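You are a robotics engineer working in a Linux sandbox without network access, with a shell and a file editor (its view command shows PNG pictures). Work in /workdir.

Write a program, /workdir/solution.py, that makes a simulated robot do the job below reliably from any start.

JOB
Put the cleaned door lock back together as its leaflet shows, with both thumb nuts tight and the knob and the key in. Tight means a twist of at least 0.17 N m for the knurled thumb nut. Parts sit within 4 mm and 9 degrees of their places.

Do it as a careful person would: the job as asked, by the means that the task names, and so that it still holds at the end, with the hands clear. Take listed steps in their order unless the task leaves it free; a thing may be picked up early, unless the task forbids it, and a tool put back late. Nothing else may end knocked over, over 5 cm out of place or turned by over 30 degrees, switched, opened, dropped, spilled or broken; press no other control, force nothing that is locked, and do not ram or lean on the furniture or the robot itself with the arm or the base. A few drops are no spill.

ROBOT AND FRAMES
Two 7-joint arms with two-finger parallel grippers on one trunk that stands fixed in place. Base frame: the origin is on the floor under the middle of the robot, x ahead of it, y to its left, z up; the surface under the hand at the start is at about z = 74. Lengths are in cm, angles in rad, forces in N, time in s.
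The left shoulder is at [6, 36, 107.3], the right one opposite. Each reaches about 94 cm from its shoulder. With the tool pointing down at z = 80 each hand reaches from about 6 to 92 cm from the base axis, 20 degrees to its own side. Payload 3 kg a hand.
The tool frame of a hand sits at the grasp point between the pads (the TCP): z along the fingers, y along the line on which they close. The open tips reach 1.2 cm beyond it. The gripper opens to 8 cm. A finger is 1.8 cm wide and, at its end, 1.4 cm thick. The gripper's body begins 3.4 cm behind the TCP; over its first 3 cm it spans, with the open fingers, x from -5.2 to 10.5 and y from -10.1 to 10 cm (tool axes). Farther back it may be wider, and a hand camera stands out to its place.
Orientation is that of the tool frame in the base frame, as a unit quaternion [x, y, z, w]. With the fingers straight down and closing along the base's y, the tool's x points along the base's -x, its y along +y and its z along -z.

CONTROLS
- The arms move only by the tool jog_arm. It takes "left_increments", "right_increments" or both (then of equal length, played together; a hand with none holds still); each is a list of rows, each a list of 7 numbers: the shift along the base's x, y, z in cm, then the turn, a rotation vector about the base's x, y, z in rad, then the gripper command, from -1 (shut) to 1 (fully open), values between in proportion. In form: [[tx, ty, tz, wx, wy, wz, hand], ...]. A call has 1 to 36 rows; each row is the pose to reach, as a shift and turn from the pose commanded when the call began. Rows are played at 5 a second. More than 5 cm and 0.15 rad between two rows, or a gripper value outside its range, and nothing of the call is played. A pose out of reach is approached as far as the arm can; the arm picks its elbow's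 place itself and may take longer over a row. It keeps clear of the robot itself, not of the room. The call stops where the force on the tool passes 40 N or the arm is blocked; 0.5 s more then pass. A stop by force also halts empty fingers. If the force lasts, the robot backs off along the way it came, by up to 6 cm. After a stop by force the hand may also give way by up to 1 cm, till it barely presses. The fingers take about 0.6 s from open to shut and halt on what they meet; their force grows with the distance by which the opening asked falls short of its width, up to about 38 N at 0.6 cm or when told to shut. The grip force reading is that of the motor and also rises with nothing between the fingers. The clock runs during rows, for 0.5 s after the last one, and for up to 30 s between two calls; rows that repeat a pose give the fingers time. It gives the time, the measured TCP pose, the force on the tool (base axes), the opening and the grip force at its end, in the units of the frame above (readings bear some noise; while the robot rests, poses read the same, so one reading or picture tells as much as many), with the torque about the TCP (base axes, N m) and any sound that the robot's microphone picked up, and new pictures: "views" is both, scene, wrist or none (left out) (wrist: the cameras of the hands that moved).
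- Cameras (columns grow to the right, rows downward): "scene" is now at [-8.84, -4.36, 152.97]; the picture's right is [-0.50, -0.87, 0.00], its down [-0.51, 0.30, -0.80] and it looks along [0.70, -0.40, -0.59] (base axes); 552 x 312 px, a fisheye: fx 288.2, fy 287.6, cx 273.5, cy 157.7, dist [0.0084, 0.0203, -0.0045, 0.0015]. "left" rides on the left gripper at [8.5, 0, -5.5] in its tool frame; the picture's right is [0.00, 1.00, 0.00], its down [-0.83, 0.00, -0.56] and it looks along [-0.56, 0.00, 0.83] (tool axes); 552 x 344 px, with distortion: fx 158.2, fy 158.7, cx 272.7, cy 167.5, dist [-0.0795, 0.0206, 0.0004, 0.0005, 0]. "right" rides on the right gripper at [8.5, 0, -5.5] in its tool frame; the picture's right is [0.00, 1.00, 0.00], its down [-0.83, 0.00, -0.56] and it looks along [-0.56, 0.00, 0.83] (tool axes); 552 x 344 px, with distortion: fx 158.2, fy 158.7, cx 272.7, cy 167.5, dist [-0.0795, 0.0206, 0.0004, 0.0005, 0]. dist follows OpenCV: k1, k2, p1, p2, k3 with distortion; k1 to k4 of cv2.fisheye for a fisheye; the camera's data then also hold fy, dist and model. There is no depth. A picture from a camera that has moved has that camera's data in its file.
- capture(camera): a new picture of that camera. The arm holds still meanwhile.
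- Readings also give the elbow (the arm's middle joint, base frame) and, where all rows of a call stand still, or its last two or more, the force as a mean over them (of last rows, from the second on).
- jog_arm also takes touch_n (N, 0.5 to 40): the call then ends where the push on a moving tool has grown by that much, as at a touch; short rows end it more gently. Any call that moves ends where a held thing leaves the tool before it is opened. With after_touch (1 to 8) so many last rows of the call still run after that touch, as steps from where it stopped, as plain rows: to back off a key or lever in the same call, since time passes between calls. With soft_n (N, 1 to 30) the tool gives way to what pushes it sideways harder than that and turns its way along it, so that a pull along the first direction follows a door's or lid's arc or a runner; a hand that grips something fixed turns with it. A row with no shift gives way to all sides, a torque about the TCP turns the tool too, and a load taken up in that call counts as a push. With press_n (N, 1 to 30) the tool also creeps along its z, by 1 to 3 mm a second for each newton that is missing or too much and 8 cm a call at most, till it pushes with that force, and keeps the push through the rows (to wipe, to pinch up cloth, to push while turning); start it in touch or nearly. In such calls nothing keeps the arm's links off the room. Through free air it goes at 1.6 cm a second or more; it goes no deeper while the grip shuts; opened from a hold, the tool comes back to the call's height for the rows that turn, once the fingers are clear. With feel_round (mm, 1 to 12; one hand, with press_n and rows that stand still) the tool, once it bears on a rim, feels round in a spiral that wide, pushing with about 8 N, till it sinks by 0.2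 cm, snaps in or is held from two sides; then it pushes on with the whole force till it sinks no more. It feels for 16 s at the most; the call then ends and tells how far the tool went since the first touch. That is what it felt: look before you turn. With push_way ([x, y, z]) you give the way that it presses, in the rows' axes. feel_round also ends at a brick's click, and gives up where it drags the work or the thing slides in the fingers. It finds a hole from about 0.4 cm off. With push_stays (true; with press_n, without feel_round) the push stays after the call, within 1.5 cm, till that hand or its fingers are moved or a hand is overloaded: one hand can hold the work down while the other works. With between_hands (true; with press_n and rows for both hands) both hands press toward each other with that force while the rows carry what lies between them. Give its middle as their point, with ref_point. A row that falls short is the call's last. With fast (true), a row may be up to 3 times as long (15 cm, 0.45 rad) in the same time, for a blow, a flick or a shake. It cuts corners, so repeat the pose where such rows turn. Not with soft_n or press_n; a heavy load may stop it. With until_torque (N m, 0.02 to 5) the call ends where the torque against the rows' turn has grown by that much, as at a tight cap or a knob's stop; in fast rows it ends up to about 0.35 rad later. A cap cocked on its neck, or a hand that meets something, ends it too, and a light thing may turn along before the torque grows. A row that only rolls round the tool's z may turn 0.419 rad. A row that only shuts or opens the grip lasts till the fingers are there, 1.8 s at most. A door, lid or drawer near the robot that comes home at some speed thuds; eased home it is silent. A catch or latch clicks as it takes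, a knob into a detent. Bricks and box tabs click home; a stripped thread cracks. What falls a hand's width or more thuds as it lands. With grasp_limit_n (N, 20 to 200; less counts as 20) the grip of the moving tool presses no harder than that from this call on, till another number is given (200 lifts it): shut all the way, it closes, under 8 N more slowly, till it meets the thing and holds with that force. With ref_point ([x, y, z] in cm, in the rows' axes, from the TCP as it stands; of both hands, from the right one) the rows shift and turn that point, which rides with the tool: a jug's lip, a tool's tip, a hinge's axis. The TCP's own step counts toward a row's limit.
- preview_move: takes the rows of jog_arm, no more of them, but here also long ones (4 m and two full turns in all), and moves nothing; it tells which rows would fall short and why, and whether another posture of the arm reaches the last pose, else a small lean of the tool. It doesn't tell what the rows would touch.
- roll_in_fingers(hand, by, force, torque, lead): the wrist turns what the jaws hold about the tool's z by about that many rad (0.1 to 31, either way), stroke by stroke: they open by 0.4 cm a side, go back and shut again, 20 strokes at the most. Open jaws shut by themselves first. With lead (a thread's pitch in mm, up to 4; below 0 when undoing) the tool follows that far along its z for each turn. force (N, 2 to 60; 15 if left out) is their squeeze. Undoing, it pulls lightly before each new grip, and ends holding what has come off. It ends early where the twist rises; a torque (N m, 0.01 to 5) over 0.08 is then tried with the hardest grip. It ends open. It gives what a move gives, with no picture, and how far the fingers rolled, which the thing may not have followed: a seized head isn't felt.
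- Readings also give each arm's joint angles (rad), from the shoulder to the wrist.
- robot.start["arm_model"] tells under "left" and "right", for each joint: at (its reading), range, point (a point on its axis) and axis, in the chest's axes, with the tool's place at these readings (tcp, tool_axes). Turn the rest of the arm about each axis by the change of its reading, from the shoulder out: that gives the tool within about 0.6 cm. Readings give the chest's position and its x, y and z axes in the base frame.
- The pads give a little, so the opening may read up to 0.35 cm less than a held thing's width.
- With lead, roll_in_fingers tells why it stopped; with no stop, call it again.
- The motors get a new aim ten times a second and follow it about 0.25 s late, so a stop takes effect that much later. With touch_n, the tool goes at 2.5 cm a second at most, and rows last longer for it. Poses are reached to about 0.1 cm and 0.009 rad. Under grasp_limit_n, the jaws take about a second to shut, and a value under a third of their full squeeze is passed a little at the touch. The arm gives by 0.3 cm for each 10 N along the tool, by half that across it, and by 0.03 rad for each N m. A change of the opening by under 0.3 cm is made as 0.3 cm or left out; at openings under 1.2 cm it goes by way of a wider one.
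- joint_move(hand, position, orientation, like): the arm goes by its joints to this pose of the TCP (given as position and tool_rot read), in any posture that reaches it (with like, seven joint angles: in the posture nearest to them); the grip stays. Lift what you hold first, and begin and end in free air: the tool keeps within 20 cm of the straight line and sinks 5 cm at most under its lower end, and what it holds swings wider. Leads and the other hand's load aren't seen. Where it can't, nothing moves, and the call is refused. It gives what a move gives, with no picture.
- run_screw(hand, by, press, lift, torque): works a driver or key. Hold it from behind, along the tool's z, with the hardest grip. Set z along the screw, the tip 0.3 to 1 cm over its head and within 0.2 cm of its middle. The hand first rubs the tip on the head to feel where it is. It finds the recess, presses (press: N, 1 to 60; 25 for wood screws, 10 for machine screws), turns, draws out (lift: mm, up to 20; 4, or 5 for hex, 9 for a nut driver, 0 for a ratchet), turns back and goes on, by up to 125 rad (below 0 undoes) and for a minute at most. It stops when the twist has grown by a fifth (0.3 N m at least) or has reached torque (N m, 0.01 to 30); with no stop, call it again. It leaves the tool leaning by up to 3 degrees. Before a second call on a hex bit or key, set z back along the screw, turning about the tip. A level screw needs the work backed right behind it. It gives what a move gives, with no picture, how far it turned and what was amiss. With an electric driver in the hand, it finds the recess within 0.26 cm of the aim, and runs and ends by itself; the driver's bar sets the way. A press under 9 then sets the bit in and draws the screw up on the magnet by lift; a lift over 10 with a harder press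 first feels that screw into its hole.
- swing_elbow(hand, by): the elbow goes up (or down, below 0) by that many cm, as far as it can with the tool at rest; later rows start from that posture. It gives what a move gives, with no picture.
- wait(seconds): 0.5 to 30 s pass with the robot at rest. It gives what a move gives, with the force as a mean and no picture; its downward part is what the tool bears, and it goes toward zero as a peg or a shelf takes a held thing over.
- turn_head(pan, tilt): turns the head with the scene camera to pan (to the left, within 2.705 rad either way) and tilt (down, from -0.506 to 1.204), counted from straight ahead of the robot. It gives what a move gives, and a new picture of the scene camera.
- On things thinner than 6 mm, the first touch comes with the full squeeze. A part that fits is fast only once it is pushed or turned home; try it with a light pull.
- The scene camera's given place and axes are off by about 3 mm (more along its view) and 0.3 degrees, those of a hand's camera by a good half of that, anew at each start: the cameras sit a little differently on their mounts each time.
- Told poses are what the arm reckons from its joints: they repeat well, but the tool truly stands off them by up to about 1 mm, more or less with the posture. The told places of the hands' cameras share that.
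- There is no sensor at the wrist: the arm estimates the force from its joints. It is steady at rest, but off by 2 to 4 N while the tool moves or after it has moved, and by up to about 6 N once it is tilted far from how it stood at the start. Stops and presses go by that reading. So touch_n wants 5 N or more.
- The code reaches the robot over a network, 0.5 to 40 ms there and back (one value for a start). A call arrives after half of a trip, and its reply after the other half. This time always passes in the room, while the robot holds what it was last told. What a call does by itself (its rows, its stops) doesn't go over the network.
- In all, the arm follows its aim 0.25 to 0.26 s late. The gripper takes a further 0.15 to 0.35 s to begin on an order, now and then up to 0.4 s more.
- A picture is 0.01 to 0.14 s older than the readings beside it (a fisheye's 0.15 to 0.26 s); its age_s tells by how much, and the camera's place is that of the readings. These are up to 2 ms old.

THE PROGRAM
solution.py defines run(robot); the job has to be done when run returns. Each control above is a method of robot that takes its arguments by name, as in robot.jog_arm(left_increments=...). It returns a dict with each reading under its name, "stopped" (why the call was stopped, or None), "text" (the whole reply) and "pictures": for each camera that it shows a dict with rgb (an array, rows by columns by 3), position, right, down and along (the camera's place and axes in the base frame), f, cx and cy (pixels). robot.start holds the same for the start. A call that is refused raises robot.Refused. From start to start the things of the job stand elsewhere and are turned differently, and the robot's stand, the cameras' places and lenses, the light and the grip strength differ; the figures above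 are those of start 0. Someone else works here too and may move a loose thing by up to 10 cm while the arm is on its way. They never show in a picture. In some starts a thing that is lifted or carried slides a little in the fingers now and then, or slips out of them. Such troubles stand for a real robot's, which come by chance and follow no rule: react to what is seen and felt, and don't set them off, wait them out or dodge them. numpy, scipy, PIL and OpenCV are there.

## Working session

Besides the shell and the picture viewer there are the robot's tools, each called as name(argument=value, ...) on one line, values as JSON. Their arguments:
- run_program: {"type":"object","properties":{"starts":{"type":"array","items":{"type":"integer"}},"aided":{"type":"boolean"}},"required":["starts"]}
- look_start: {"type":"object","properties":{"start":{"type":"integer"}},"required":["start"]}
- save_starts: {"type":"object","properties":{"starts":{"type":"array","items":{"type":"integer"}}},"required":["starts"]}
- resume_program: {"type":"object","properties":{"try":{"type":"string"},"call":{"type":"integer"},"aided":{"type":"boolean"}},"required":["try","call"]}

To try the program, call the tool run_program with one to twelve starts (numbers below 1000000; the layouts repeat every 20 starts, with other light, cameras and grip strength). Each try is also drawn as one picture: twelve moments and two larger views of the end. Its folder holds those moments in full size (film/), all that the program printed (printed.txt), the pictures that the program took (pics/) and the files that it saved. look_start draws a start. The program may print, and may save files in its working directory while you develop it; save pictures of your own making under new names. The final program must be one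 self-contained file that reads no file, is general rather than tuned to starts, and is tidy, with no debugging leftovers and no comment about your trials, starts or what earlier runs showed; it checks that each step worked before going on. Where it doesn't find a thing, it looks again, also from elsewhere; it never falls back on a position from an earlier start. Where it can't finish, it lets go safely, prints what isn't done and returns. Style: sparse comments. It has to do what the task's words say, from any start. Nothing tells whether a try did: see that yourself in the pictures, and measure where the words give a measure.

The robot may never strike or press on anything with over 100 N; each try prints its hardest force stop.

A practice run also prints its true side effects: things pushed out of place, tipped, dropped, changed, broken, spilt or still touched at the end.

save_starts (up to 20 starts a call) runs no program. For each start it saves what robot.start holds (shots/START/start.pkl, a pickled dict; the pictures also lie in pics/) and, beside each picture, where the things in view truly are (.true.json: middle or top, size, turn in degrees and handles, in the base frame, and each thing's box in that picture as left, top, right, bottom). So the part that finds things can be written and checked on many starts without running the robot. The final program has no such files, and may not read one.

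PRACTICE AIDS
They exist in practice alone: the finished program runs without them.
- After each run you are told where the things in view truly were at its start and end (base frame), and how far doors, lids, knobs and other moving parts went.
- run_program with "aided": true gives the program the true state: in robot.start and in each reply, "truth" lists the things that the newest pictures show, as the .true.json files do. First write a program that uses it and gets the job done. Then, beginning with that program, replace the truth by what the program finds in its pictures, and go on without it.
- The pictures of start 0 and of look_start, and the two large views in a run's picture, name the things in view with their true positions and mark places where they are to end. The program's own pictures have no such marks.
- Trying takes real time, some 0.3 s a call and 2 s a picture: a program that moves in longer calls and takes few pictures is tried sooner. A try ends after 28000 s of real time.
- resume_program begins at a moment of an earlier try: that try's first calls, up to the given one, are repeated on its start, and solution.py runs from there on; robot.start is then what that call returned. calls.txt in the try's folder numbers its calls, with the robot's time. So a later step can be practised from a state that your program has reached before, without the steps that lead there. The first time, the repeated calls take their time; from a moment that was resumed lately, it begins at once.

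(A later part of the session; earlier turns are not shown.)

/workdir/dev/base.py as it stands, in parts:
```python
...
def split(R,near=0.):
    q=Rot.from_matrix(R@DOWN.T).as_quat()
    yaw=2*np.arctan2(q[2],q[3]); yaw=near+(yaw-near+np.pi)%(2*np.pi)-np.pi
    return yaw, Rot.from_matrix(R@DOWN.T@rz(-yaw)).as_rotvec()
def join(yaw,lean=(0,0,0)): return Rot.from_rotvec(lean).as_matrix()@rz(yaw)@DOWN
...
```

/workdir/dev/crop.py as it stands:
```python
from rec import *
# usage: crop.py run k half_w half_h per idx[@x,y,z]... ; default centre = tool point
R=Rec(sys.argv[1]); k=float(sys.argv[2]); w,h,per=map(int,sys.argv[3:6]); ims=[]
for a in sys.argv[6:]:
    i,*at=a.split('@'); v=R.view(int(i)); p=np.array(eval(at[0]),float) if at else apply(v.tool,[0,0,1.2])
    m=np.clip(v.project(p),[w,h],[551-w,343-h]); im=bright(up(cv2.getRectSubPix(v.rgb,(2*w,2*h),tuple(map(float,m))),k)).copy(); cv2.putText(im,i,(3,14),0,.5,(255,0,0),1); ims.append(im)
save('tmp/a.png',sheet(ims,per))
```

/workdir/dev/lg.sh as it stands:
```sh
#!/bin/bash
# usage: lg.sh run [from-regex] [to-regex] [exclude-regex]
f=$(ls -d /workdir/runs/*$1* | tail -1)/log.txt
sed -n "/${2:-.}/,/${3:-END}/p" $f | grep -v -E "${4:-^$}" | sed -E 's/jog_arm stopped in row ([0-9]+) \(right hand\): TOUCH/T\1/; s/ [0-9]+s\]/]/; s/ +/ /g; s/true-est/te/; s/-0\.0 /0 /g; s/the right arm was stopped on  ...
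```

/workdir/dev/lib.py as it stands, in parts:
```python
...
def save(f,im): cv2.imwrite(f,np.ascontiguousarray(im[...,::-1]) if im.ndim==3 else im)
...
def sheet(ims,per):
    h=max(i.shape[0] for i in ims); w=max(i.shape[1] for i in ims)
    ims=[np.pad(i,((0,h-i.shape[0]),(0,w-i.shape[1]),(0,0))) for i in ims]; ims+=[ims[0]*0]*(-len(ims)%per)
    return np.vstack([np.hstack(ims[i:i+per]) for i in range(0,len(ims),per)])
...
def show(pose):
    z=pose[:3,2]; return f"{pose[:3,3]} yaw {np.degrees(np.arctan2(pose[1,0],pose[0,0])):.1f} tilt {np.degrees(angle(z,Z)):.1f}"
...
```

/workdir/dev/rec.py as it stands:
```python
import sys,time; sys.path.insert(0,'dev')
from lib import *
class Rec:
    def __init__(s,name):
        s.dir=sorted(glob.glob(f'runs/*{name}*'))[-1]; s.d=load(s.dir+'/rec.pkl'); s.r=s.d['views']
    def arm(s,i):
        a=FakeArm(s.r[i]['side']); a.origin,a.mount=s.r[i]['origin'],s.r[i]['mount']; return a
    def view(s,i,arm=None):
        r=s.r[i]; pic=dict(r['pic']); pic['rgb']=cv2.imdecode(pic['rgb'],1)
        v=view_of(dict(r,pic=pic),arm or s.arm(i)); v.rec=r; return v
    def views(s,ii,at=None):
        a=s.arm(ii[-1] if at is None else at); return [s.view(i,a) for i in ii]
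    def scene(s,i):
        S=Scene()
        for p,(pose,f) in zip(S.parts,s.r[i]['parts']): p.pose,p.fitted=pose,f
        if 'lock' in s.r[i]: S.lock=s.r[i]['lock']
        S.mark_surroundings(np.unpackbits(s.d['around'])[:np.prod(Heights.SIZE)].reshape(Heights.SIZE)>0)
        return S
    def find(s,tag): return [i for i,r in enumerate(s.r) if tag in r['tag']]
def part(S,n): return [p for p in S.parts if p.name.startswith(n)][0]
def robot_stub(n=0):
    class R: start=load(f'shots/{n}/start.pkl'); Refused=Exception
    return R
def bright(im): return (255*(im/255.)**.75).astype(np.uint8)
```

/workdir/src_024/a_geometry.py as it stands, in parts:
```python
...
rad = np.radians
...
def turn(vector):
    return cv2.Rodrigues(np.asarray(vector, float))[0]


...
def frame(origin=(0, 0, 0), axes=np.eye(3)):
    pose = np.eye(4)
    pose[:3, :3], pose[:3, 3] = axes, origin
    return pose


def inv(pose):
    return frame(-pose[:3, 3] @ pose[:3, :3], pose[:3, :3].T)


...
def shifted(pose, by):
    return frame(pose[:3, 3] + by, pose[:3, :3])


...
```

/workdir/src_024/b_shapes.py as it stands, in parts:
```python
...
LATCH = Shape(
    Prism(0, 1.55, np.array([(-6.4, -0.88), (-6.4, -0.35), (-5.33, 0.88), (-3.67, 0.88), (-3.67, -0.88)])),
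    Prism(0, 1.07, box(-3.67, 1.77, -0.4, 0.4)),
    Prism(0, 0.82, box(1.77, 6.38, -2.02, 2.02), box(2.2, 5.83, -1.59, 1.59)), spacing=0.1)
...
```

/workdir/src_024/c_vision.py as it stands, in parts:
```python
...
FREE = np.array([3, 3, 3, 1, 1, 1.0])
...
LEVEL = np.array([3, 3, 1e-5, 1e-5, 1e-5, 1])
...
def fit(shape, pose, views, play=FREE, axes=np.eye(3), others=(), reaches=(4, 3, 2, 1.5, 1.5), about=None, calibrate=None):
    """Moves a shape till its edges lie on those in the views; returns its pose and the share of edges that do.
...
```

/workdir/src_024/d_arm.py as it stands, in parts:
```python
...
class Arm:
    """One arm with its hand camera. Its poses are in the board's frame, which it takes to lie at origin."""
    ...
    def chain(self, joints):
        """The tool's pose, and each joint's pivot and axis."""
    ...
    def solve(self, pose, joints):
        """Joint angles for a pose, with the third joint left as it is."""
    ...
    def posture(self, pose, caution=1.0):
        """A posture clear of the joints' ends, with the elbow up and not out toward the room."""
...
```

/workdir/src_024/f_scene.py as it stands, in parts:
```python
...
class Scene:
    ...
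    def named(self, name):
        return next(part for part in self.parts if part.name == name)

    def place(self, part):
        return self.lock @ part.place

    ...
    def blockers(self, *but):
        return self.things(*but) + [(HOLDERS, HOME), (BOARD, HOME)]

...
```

```bash
cd /workdir && sed -n 683,706p runs/024_start63/calls.txt | tr '\n' ';'; cat > dev/t_x.py <<'E'
from rec import *
R=Rec('024_start63')
for i in range(175,183):
    r=R.r[i]; p=inv(r['origin'])@r['pose']; T={t['name'].split()[-1]:(t['centre'],t.get('yaw')) for t in r['truth'] if 'size' in t}
    print(i,r['n'],r['tag'][-20:],p[:3,3].round(1),round(np.degrees(np.arctan2(*-p[1::-1,0]))),r['joints'].round(1),r['w'],T.get('case'),T.get('knob'))
save('tmp/a.png',sheet([bright(R.view(i).rgb) for i in (178,179,180,181)],2))
E
python dev/t_x.py; grep -n "spring cost" runs/024_start76/log.txt | head -3; W=170 bash dev/lg.sh 024_start76 'spring cost' END 'xxx' | head -50
```

```text
683 1634.7 s jog_arm;684 1635.7 s jog_arm;685 1636.8 s jog_arm;686 1638.1 s jog_arm;687 1640.8 s jog_arm;688 1642.3 s jog_arm;689 1644.0 s jog_arm;690 1644.8 s jog_arm;691 1652.7 s joint_move;692 1653.5 s jog_arm;693 1658.8 s jog_arm;694 1664.1 s jog_arm;695 1665.8 s jog_arm;696 1666.7 s jog_arm;697 1666.7 s capture;698 1667.6 s jog_arm;699 1672.9 s jog_arm;700 1678.2 s jog_arm;701 1679.9 s jog_arm;702 1680.8 s jog_arm;703 1680.8 s capture;704 1683.9 s jog_arm;705 1683.9 s capture;706 1689.8 s jog_arm;175 665 /grip [14.7  3.2  7.8] -104 [ 0.3  0.2  0.   2.6 -0.   0.3 -2.5] 6.19 ([42.5, -6.7, 76.4], -92.0) ([46.1, -21.3, 78.4], -1.0)
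176 670 /lift/check_hold [14.7  3.1  8.5] -104 [ 0.3  0.2  0.   2.6 -0.   0.4 -2.5] 4.16 ([42.5, -6.7, 76.4], -92.0) ([46.1, -21.2, 81.3], 0.0)
177 675 /insert/check_hold [2.5 1.8 9.7] 0 [ 1.   0.2 -0.4  2.5  0.2  0.4  2.1] 4.16 ([42.5, -6.7, 76.4], -92.0) ([44.7, -8.8, 82.6], 103.0)
178 677 /insert/check_hold [2.6 1.8 9. ] -1 [ 1.   0.2 -0.4  2.5  0.2  0.4  2.1] 4.16 ([42.5, -6.7, 76.4], -92.0) ([44.7, -8.9, 81.8], 103.0)
179 697 /verify [3.5 6.1 9. ] 0 [ 0.7  0.3 -0.1  2.4  0.1  0.5  2.1] 7.98 ([41.3, -11.4, 76.4], 89.0) ([39.0, -9.1, 78.9], -83.0)
180 703 /verify [10.3  2.1  9. ] -60 [-0.2  0.2  0.6  2.6 -0.3  0.4 -3. ] 7.98 ([41.3, -11.4, 76.4], 89.0) ([39.0, -9.1, 78.9], -83.0)
181 705 /verify [ 6.2 -8.4  9. ] -120 [ 0.   0.   0.7  2.8 -0.   0.3 -1.9] 7.98 ([41.3, -11.4, 76.4], 89.0) ([39.0, -9.1, 78.9], -83.0)
182 710  [  7.1 -15.7   9. ] -120 [ 0.7 -0.1  0.1  3.   0.1  0.2 -1.8] 7.98 ([41.3, -11.4, 76.4], 89.0) ([39.0, -9.1, 78.9], -83.0)
73:[259 457s] next_move right spring cost 3.5 open 4.0 lean 2 -> [-15.    -5.     0.01] yaw -90.0 tilt 0.0 
78:[286 521s] next_move right spring cost 0.0 open 3.0 lean 0 -> lock 
90:[324 590s] next_move right spring cost 0.0 open 3.0 lean 0 -> lock 
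[259] next_move right spring cost 3.5 open 4.0 lean 2 -> [-15. -5. 0.01] yaw -90.0 tilt 0.0 
[266] grip spring v79 0.44 w 2.94/3.0 F 24.5 hold [-.02 0 -.03] 
[268] check_hold v80 0.30/0.38 [.01 -.01 0](0 0 0) 
[273] step down 0.03 F [-.20 -.20 .40] 
[286] inspect v81 spring 0.76 [-15.05 -5.03 -0. ] yaw 90.6 tilt 0.0 te [0.03 0.03 0.07] yaw -90 tilt 0 
[286] next_move right spring cost 0.0 open 3.0 lean 0 -> lock 
[293] grip spring v84 0.31 w 1.09/1.16 F 24.3 hold [-.01 0 -.04] 
[295] check_hold v85 0.50/0.57 [0 0 0](0 0 0) 
[299] check_hold v86 0.45/0.59 [0 0 0](0 0 0) 
[299] check_case 1:0.52 [.01 0 0](0 0 0) 
[301] check_hold v87 0.48/0.61 [0 0 0](0 0 0) 
[301] check_case 1:0.41 [.02 0 0](0 0 0) 
[305] step touch 1.11 F [-.70 1.80 -.10] 
[306] insert TROUBLE the spring doesn't go in
[311] step touch 0.13 F [-.10 1.10 2.10] 
[315] recover 
[324] inspect v88 spring 0.75 [ 6.1 -11.09 -0. ] yaw -150.7 tilt 0.0 te [-0.12 0.08 0.07] yaw 30 tilt 0 
[324] next_move right spring cost 0.0 open 3.0 lean 0 -> lock 
[330] grip spring v91 0.40 w 1.09/1.16 F 24.4 hold [.01 0 .03] 
[332] check_hold v92 0.31/0.49 [.01 0 0](0 0 0) 
[337] check_hold v93 0.30/0.57 [-.02 0 0](0 0 0) 
[337] check_case 1:0.37 [.02 .01 0](0 0 0) 
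[339] check_hold v94 0.50/0.55 [0 0 0](0 0 0) 
[339] check_case 1:0.38 [.02 .02 0](0 0 0) 
[342] step touch 0.98 F [-1.70 .90 .90] 
[343] insert TROUBLE the spring doesn't go in
[347] step down -0.01 F [.30 1.40 .60] 
[351] recover 
[358] inspect v95 spring 0.79 [ 6.01 -11.08 -0. ] yaw 150.3 tilt 0.0 te [-0.13 0.06 0.07] yaw -30 tilt 0 
[358] next_move right spring cost 0.0 open 3.0 lean 0 -> lock 
[365] grip spring v98 0.37 w 1.09/1.16 F 24.0 hold [.07 0 .03] 
[367] check_hold TROUBLE the spring has slid in the fingers
[367] lift TROUBLE the spring has slid in the fingers
[373] step down -0.03 F [-1.70 1.00 1.50] 
[377] recover 
[384] inspect v100 spring 0.78 [ 5.96 -11.05 -0. ] yaw 2.1 tilt 0.0 te [-0.09 0.03 0.07] yaw -180 tilt 0 
[384] next_move right spring cost 0.8 open 3.0 lean 0 -> lock 
[390] grip spring v103 0.37 w 1.09/1.16 F 24.1 hold [0 0 -.01] 
[392] check_hold v104 0.38/0.52 [0 0 0](0 0 0) 
[396] check_hold v105 0.41/0.55 [0 .01 0](0 0 0) 
[396] check_case 1:0.48 [.10 -.01 0](0 0 0) 
[398] check_hold v106 0.44/0.58 [0 .01 0](0 0 0) 
[398] check_case 1:0.54 [.04 -.02 0](0 0 0) 
[403] step touch 0.99 F [-.30 1.00 2.30] 
[404] insert TROUBLE the spring doesn't go in
[408] step down 0.02 F [-.30 .90 1.30] 
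[412] recover 
[419] inspect v107 spring 0.75 [ 6.04 -11.11 -0. ] yaw -0.2 tilt 0.0 te [-0.06 0.09 0.07] yaw -180 tilt 0 
[419] next_move right spring cost 0.8 open 3.0 lean 0 -> lock 
[426] grip spring v110 0.58 w 1.09/1.16 F 23.8 hold [-.01 0 -.01] 
```

View /workdir/tmp/a.png

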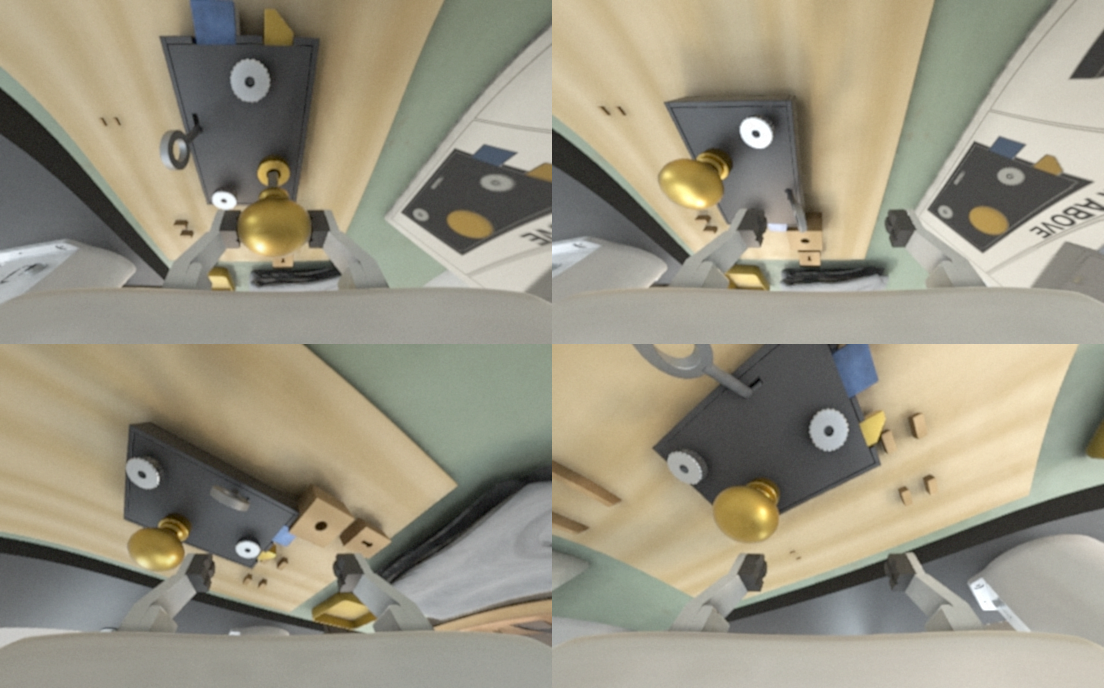

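```bash
cd /workdir && cat > dev/t_x.py <<'E'
from rec import *
R=Rec('024_start63'); A=Arm(robot_stub(3),'right'); A.origin=R.r[178]['origin']; print(A.limits.T)
p=inv(A.origin)@R.r[178]['pose']; p=p@frame(axes=turn(Z*rad(12)))
for h in (13.2,10.2,8.5):
    q=shifted(p,Z*(h-p[2,3])); j=A.posture(q,0); print(h,j)
    if j is not None:
        g=R.r[178]['joints'].copy(); g[2]=-.9; g[0]+=.5; s=A.solve(A.origin@q,g); s[6]=2.08; print(s)
        print(np.array([(inv(A.origin)@A.chain(s+t*(j-s))[0])[:3,3] for t in np.linspace(0,1,7)]).round(1).tolist())
E
python dev/t_x.py; grep verify runs/024_start76/log.txt -A1 | cut -c1-220 | tail -4; python dev/crop.py 024_start76 6 45 32 3 87@5.2,2.4,1 94@5.2,2.4,1 106@5.2,2.4,1 $(grep -o "verify v[0-9]* fol" runs/024_start76/log.txt | tail -1 | sed -E 's/verify v([0-9]+).*/\1/' | awk '{print $1"@6.2,2.4,1", $1+1"@6.2,2.4,1", $1+2"@6.2,2.4,1"}')
```

```text
[[-2.862 -1.728 -2.862  0.105 -2.862 -0.576 -3.648]
 [ 2.862  1.728  2.862  3.037  2.862  3.124  2.077]]
13.2 None
10.2 [-0.358  0.331  0.9    2.47  -0.544  0.527 -3.492]
[ 1.574  0.33  -0.9    2.472  0.522  0.521  2.08 ]
[[2.6, 1.8, 10.2], [4.1, 0.6, 7.0], [4.8, -0.5, 4.9], [4.6, -1.2, 4.2], [4.0, -1.1, 4.9], [3.1, -0.1, 7.0], [2.6, 1.8, 10.2]]
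8.5 [-0.378  0.416  0.9    2.451 -0.693  0.529 -3.389]
[ 1.595  0.415 -0.9    2.453  0.671  0.522  2.08 ]
[[2.6, 1.8, 8.5], [4.8, 0.2, 4.4], [5.8, -1.4, 1.9], [5.5, -2.4, 1.0], [4.5, -2.3, 1.9], [3.3, -0.9, 4.4], [2.6, 1.8, 8.5]]
      others dea ok 0.59/0.60[.13 -.05 0](0 0 0) bra ok 0.55/0.61[.01 -.02 0](0 0 -1) cop ok 0.63/0.70[0 -.07 0](0 0 0) 
--
[251 446s] verify v73 fol ok 0.55/0.56[0 -.02 0](0 0 0) true-est [-0.17  0.12  0.08] yaw 179 tilt 0 lock 0.52 [-.06 0 0](0 0 0) case te [-.16 .09] 0 
      others dea ok 0.55/0.55[.17 -.05 0](0 0 0) bra ok 0.57/0.56[-.01 -.02 0](0 0 0) cop ok 0.62/0.70[0 -.07 0](0 0 0) lat ok 0.46/0.62[-.04 -.03 0](0 0 0) 
```

View /workdir/tmp/a.png

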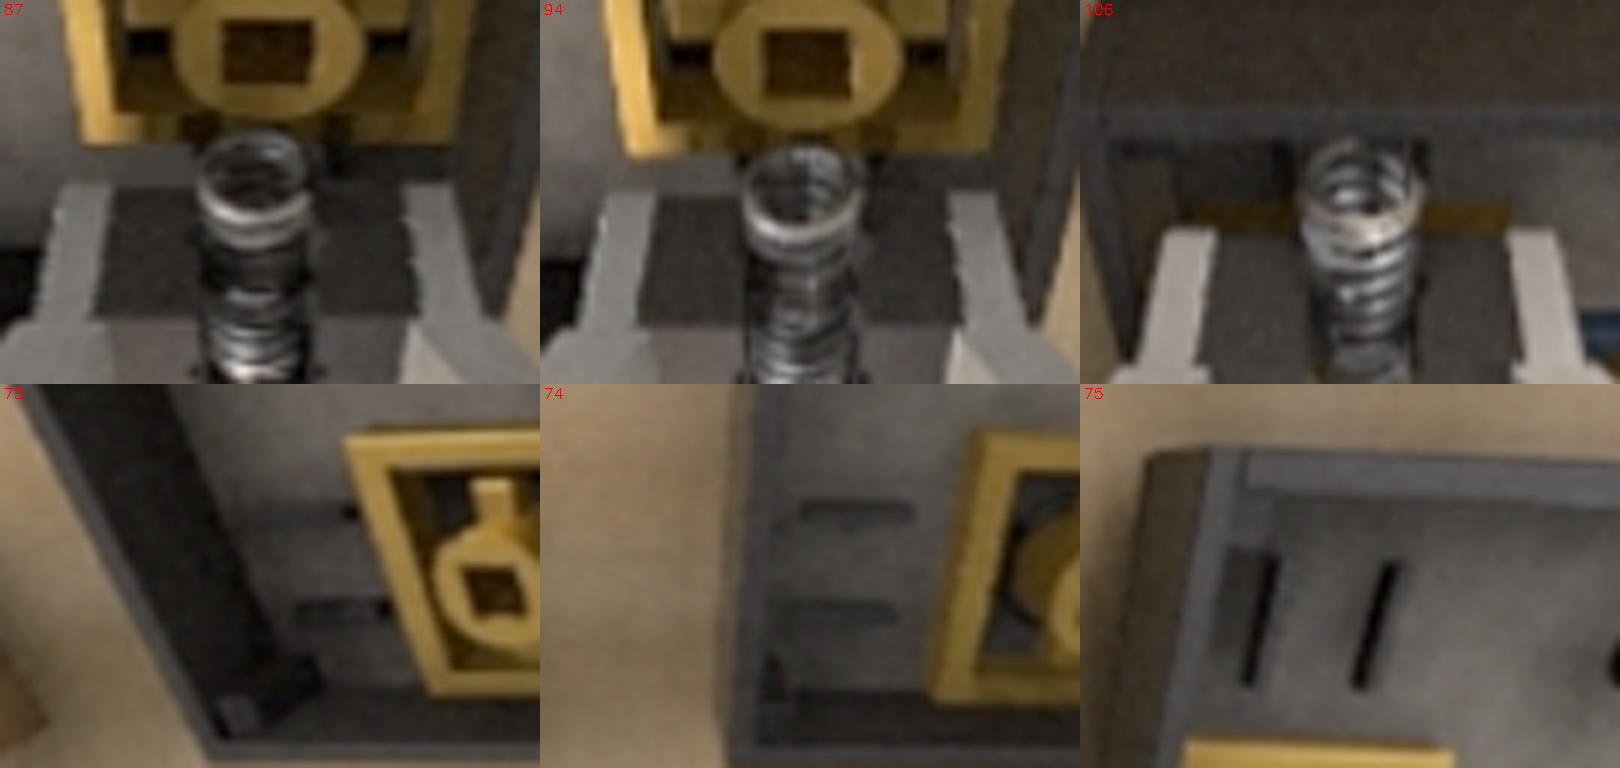

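```bash
cd /workdir && cat > dev/t_x.py <<'E'
from rec import *
for run in sorted(glob.glob('runs/024_*')+glob.glob('runs/015_*')):
    R=Rec(run[5:]); out=[]
    for i,r in enumerate(R.r):
        if r['tag'].endswith('verify') and R.r[i-1]['tag']!=r['tag'] and not r['parts'][6][1] or r['held']=='spring' and 'insert' in r['tag']:
            T={t['name']:t for t in r['truth'] or [] if 'size' in t}
            if 'brass latch bolt' in T and 'black lock case' in T:
                c=T['black lock case']; d=(np.array(T['brass latch bolt']['centre'])-c['centre'])@turn(Z*rad(c['yaw']))
                if abs(d[1]-2.4)<.4 and abs(d[0]+2.5)<1: out.append(f"{i}{'s' if r['held'] else ''}:{d[0]:.2f}")
    print(run[5:],' '.join(out[:9]))
R=Rec('024_start76'); S=R.scene(76); V=R.views([73,74,75]); p=S.named('latch')
for dx in (-.3,0,.15,.3):
    for play in (LEVEL,FREE):
        q,s=fit(LATCH,S.place(p)@frame(dx*X),V,play,others=S.blockers(p)); print(dx,show(inv(S.place(p))@q),round(s,2))
print([t for t in R.r[81]['truth'] if 'spring' in t['name']])
E
python dev/t_x.py; W=170 bash dev/lg.sh 024_start76 'latch cost' 'spring cost' | head -30
```

```text
015_start41 67:-2.50 77:-2.50 85s:-2.50 86s:-2.50 87:-2.60 97:-2.60
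015_start45 75:-2.50 101:-2.50 116s:-2.40 117s:-2.40 118s:-2.50 119s:-2.50 120s:-2.50 121s:-2.50 122s:-2.50
015_start48 62:-2.50 77:-2.50 101s:-2.50 102s:-2.50 103s:-2.50 109s:-2.50 110s:-2.50 111:-2.60 122:-2.50
015_start51 56:-2.50 71:-2.50 79s:-2.50 80s:-2.50 81:-2.46 91:-2.46
015_start53 72:-2.70 82:-2.70 109s:-2.70 110s:-2.70 111s:-2.70 112s:-2.70 113s:-2.70 114:-2.76 151:-2.62
015_start57 75:-2.60 85:-2.60 98s:-2.60 99s:-2.60 100:-2.51 110:-2.51
024_start63 53:-2.46 71:-2.46 89s:-2.46 90s:-2.46 91:-2.46 101:-2.50 114:-2.50 127:-2.40 140:-2.40
024_start64 75:-2.50 85:-2.50 103s:-2.50 104s:-2.50 105:-2.42 115:-2.46
024_start65 53:-2.56 79:-2.56 94s:-2.56 95s:-2.56 96:-2.56 106:-2.56
024_start66 58:-2.50 68:-2.50 81s:-2.50 82s:-2.50 83:-2.56 97:-2.56
024_start67 65:-2.50 75:-2.50 92s:-2.50 93s:-2.50 94:-2.66 104:-2.66
024_start73 54:-2.76 64:-2.76 92s:-2.76 103s:-2.76 104s:-2.76 105:-2.66 115:-2.76
024_start74 60:-2.60 70:-2.60 87s:-2.60 88s:-2.60 89:-2.66 99:-2.66
024_start76 63:-2.40 73:-2.20 86s:-2.20 87s:-2.20 93s:-2.24 94s:-2.24 105s:-2.24 106s:-2.24 112s:-2.24
024_start79 53:-2.70 78:-2.60 86s:-2.60 87s:-2.60 88:-2.56 98:-2.56
-0.3 [-0.164 -0.025 -0.   ] yaw 0.1 tilt 0.0 0.44
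-0.3 [-0.175 -0.025  0.045] yaw 0.1 tilt 0.4 0.46
0 [-0.04  -0.026  0.   ] yaw 0.2 tilt 0.0 0.46
0 [-0.033 -0.026  0.04 ] yaw 0.2 tilt 0.4 0.47
0.15 [ 0.346 -0.023 -0.   ] yaw 0.1 tilt 0.0 0.58
0.15 [ 0.358 -0.023  0.048] yaw 0.1 tilt 0.4 0.61
0.3 [ 0.373 -0.021 -0.   ] yaw 0.1 tilt 0.0 0.6
0.3 [ 0.362 -0.023  0.047] yaw 0.1 tilt 0.4 0.62
[{'name': 'coil spring', 'centre': [42.9, 8.4, 75.5], 'size': [3.0, 1.2, 1.2], 'yaw': -180.0, 'tilt': 0, 'foot_top_z': [74.9, 76.1]}]
[178] next_move right latch cost 0.0 open 2.6 lean 0 -> lock 
[184] grip latch v58 0.69 w 0.76/0.8 F 24.1 hold [-.04 0 .03] 
[186] check_hold v59 0.59/0.61 [.03 .02 0](0 0 0) 
[191] check_hold v60 0.44/0.60 [-.02 -.02 0](0 0 0) 
[191] check_case 1:0.56 [.01 -.02 0](0 0 0) 
[193] check_hold v61 0.49/0.66 [-.02 -.01 0](0 0 0) 
[193] check_case 1:0.53 [.04 -.03 0](0 0 0) 
[198] step touch 1.32 F [-.20 -1.00 .40] 
[200] check_hold v62 0.24/0.73 [.07 -.01 -.18](0 9 0) SLID 
[200] check_case 1:0.54 [-.03 .03 0](0 0 0) 
[205] step down 0.26 F [-.30 -1.40 4.50] 
[205] insert latch short 0.14 camera yaw 180 
[216] verify v63 lat ok 0.65/0.69[.14 -.04 0](0 0 0) te [-0.13 0.11 0.1 ] yaw 0 tilt 0 lock 0.57 [-.09 0 0](0 0 0) case te [-.13 .09] 0 
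 others dea ok 0.59/0.60[.13 -.05 0](0 0 0) bra ok 0.55/0.61[.01 -.02 0](0 0 -1) cop ok 0.63/0.70[0 -.07 0](0 0 0) 
[222] inspect v66 follower 1.04 [-12.66 -19.82 -0.28] yaw 174.0 tilt 38.1 te [-0.06 -0. 0.03] yaw -7 tilt 39 
[222] next_move right follower cost 1.3 open 3.4 lean 38 -> lock 
[228] grip follower v69 0.63 w 1.58/1.64 F 24.1 hold [.01 0 .01] 
[230] check_hold v70 0.66/0.68 [-.03 .01 -.02](0 0 0) 
[235] check_hold v71 0.56/0.56 [.11 -.01 0](0 0 0) 
[235] check_case 1:0.61 [.01 .02 0](0 0 0) 
[237] check_hold v72 0.60/0.63 [.08 -.02 0](0 0 0) 
[237] check_case 1:0.48 [0 -.02 0](0 0 0) 
[242] step down 0.14 F [-.80 .20 4.30] 
[242] insert follower short 0.02 camera yaw 270 
[251] verify v73 fol ok 0.55/0.56[0 -.02 0](0 0 0) te [-0.17 0.12 0.08] yaw 179 tilt 0 lock 0.52 [-.06 0 0](0 0 0) case te [-.16 .09] 0 
 others dea ok 0.55/0.55[.17 -.05 0](0 0 0) bra ok 0.57/0.56[-.01 -.02 0](0 0 0) cop ok 0.62/0.70[0 -.07 0](0 0 0) lat ok 0.46/0.62[-.04 -.03 0](0 0 0) 
[259] inspect v76 spring 0.81 [-0.84 14.31 -0.9 ] yaw -0.5 tilt 0.0 te [-0.07 0.08 0.07] yaw 0 tilt 0 
[259] next_move right spring cost 3.5 open 4.0 lean 2 -> [-15. -5. 0.01] yaw -90.0 tilt 0.0 
```

```bash
cd /workdir && wc -l src/*.py
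```

```text
  287 src/a_geometry.py
   61 src/b_shapes.py
  209 src/c_vision.py
   54 src/c_w_search.py
  177 src/d_arm.py
  143 src/e_parts.py
  227 src/f_scene.py
  188 src/f_t_planner.py
  166 src/g_worker.py
  374 src/h_fitter.py
 1886 total
```

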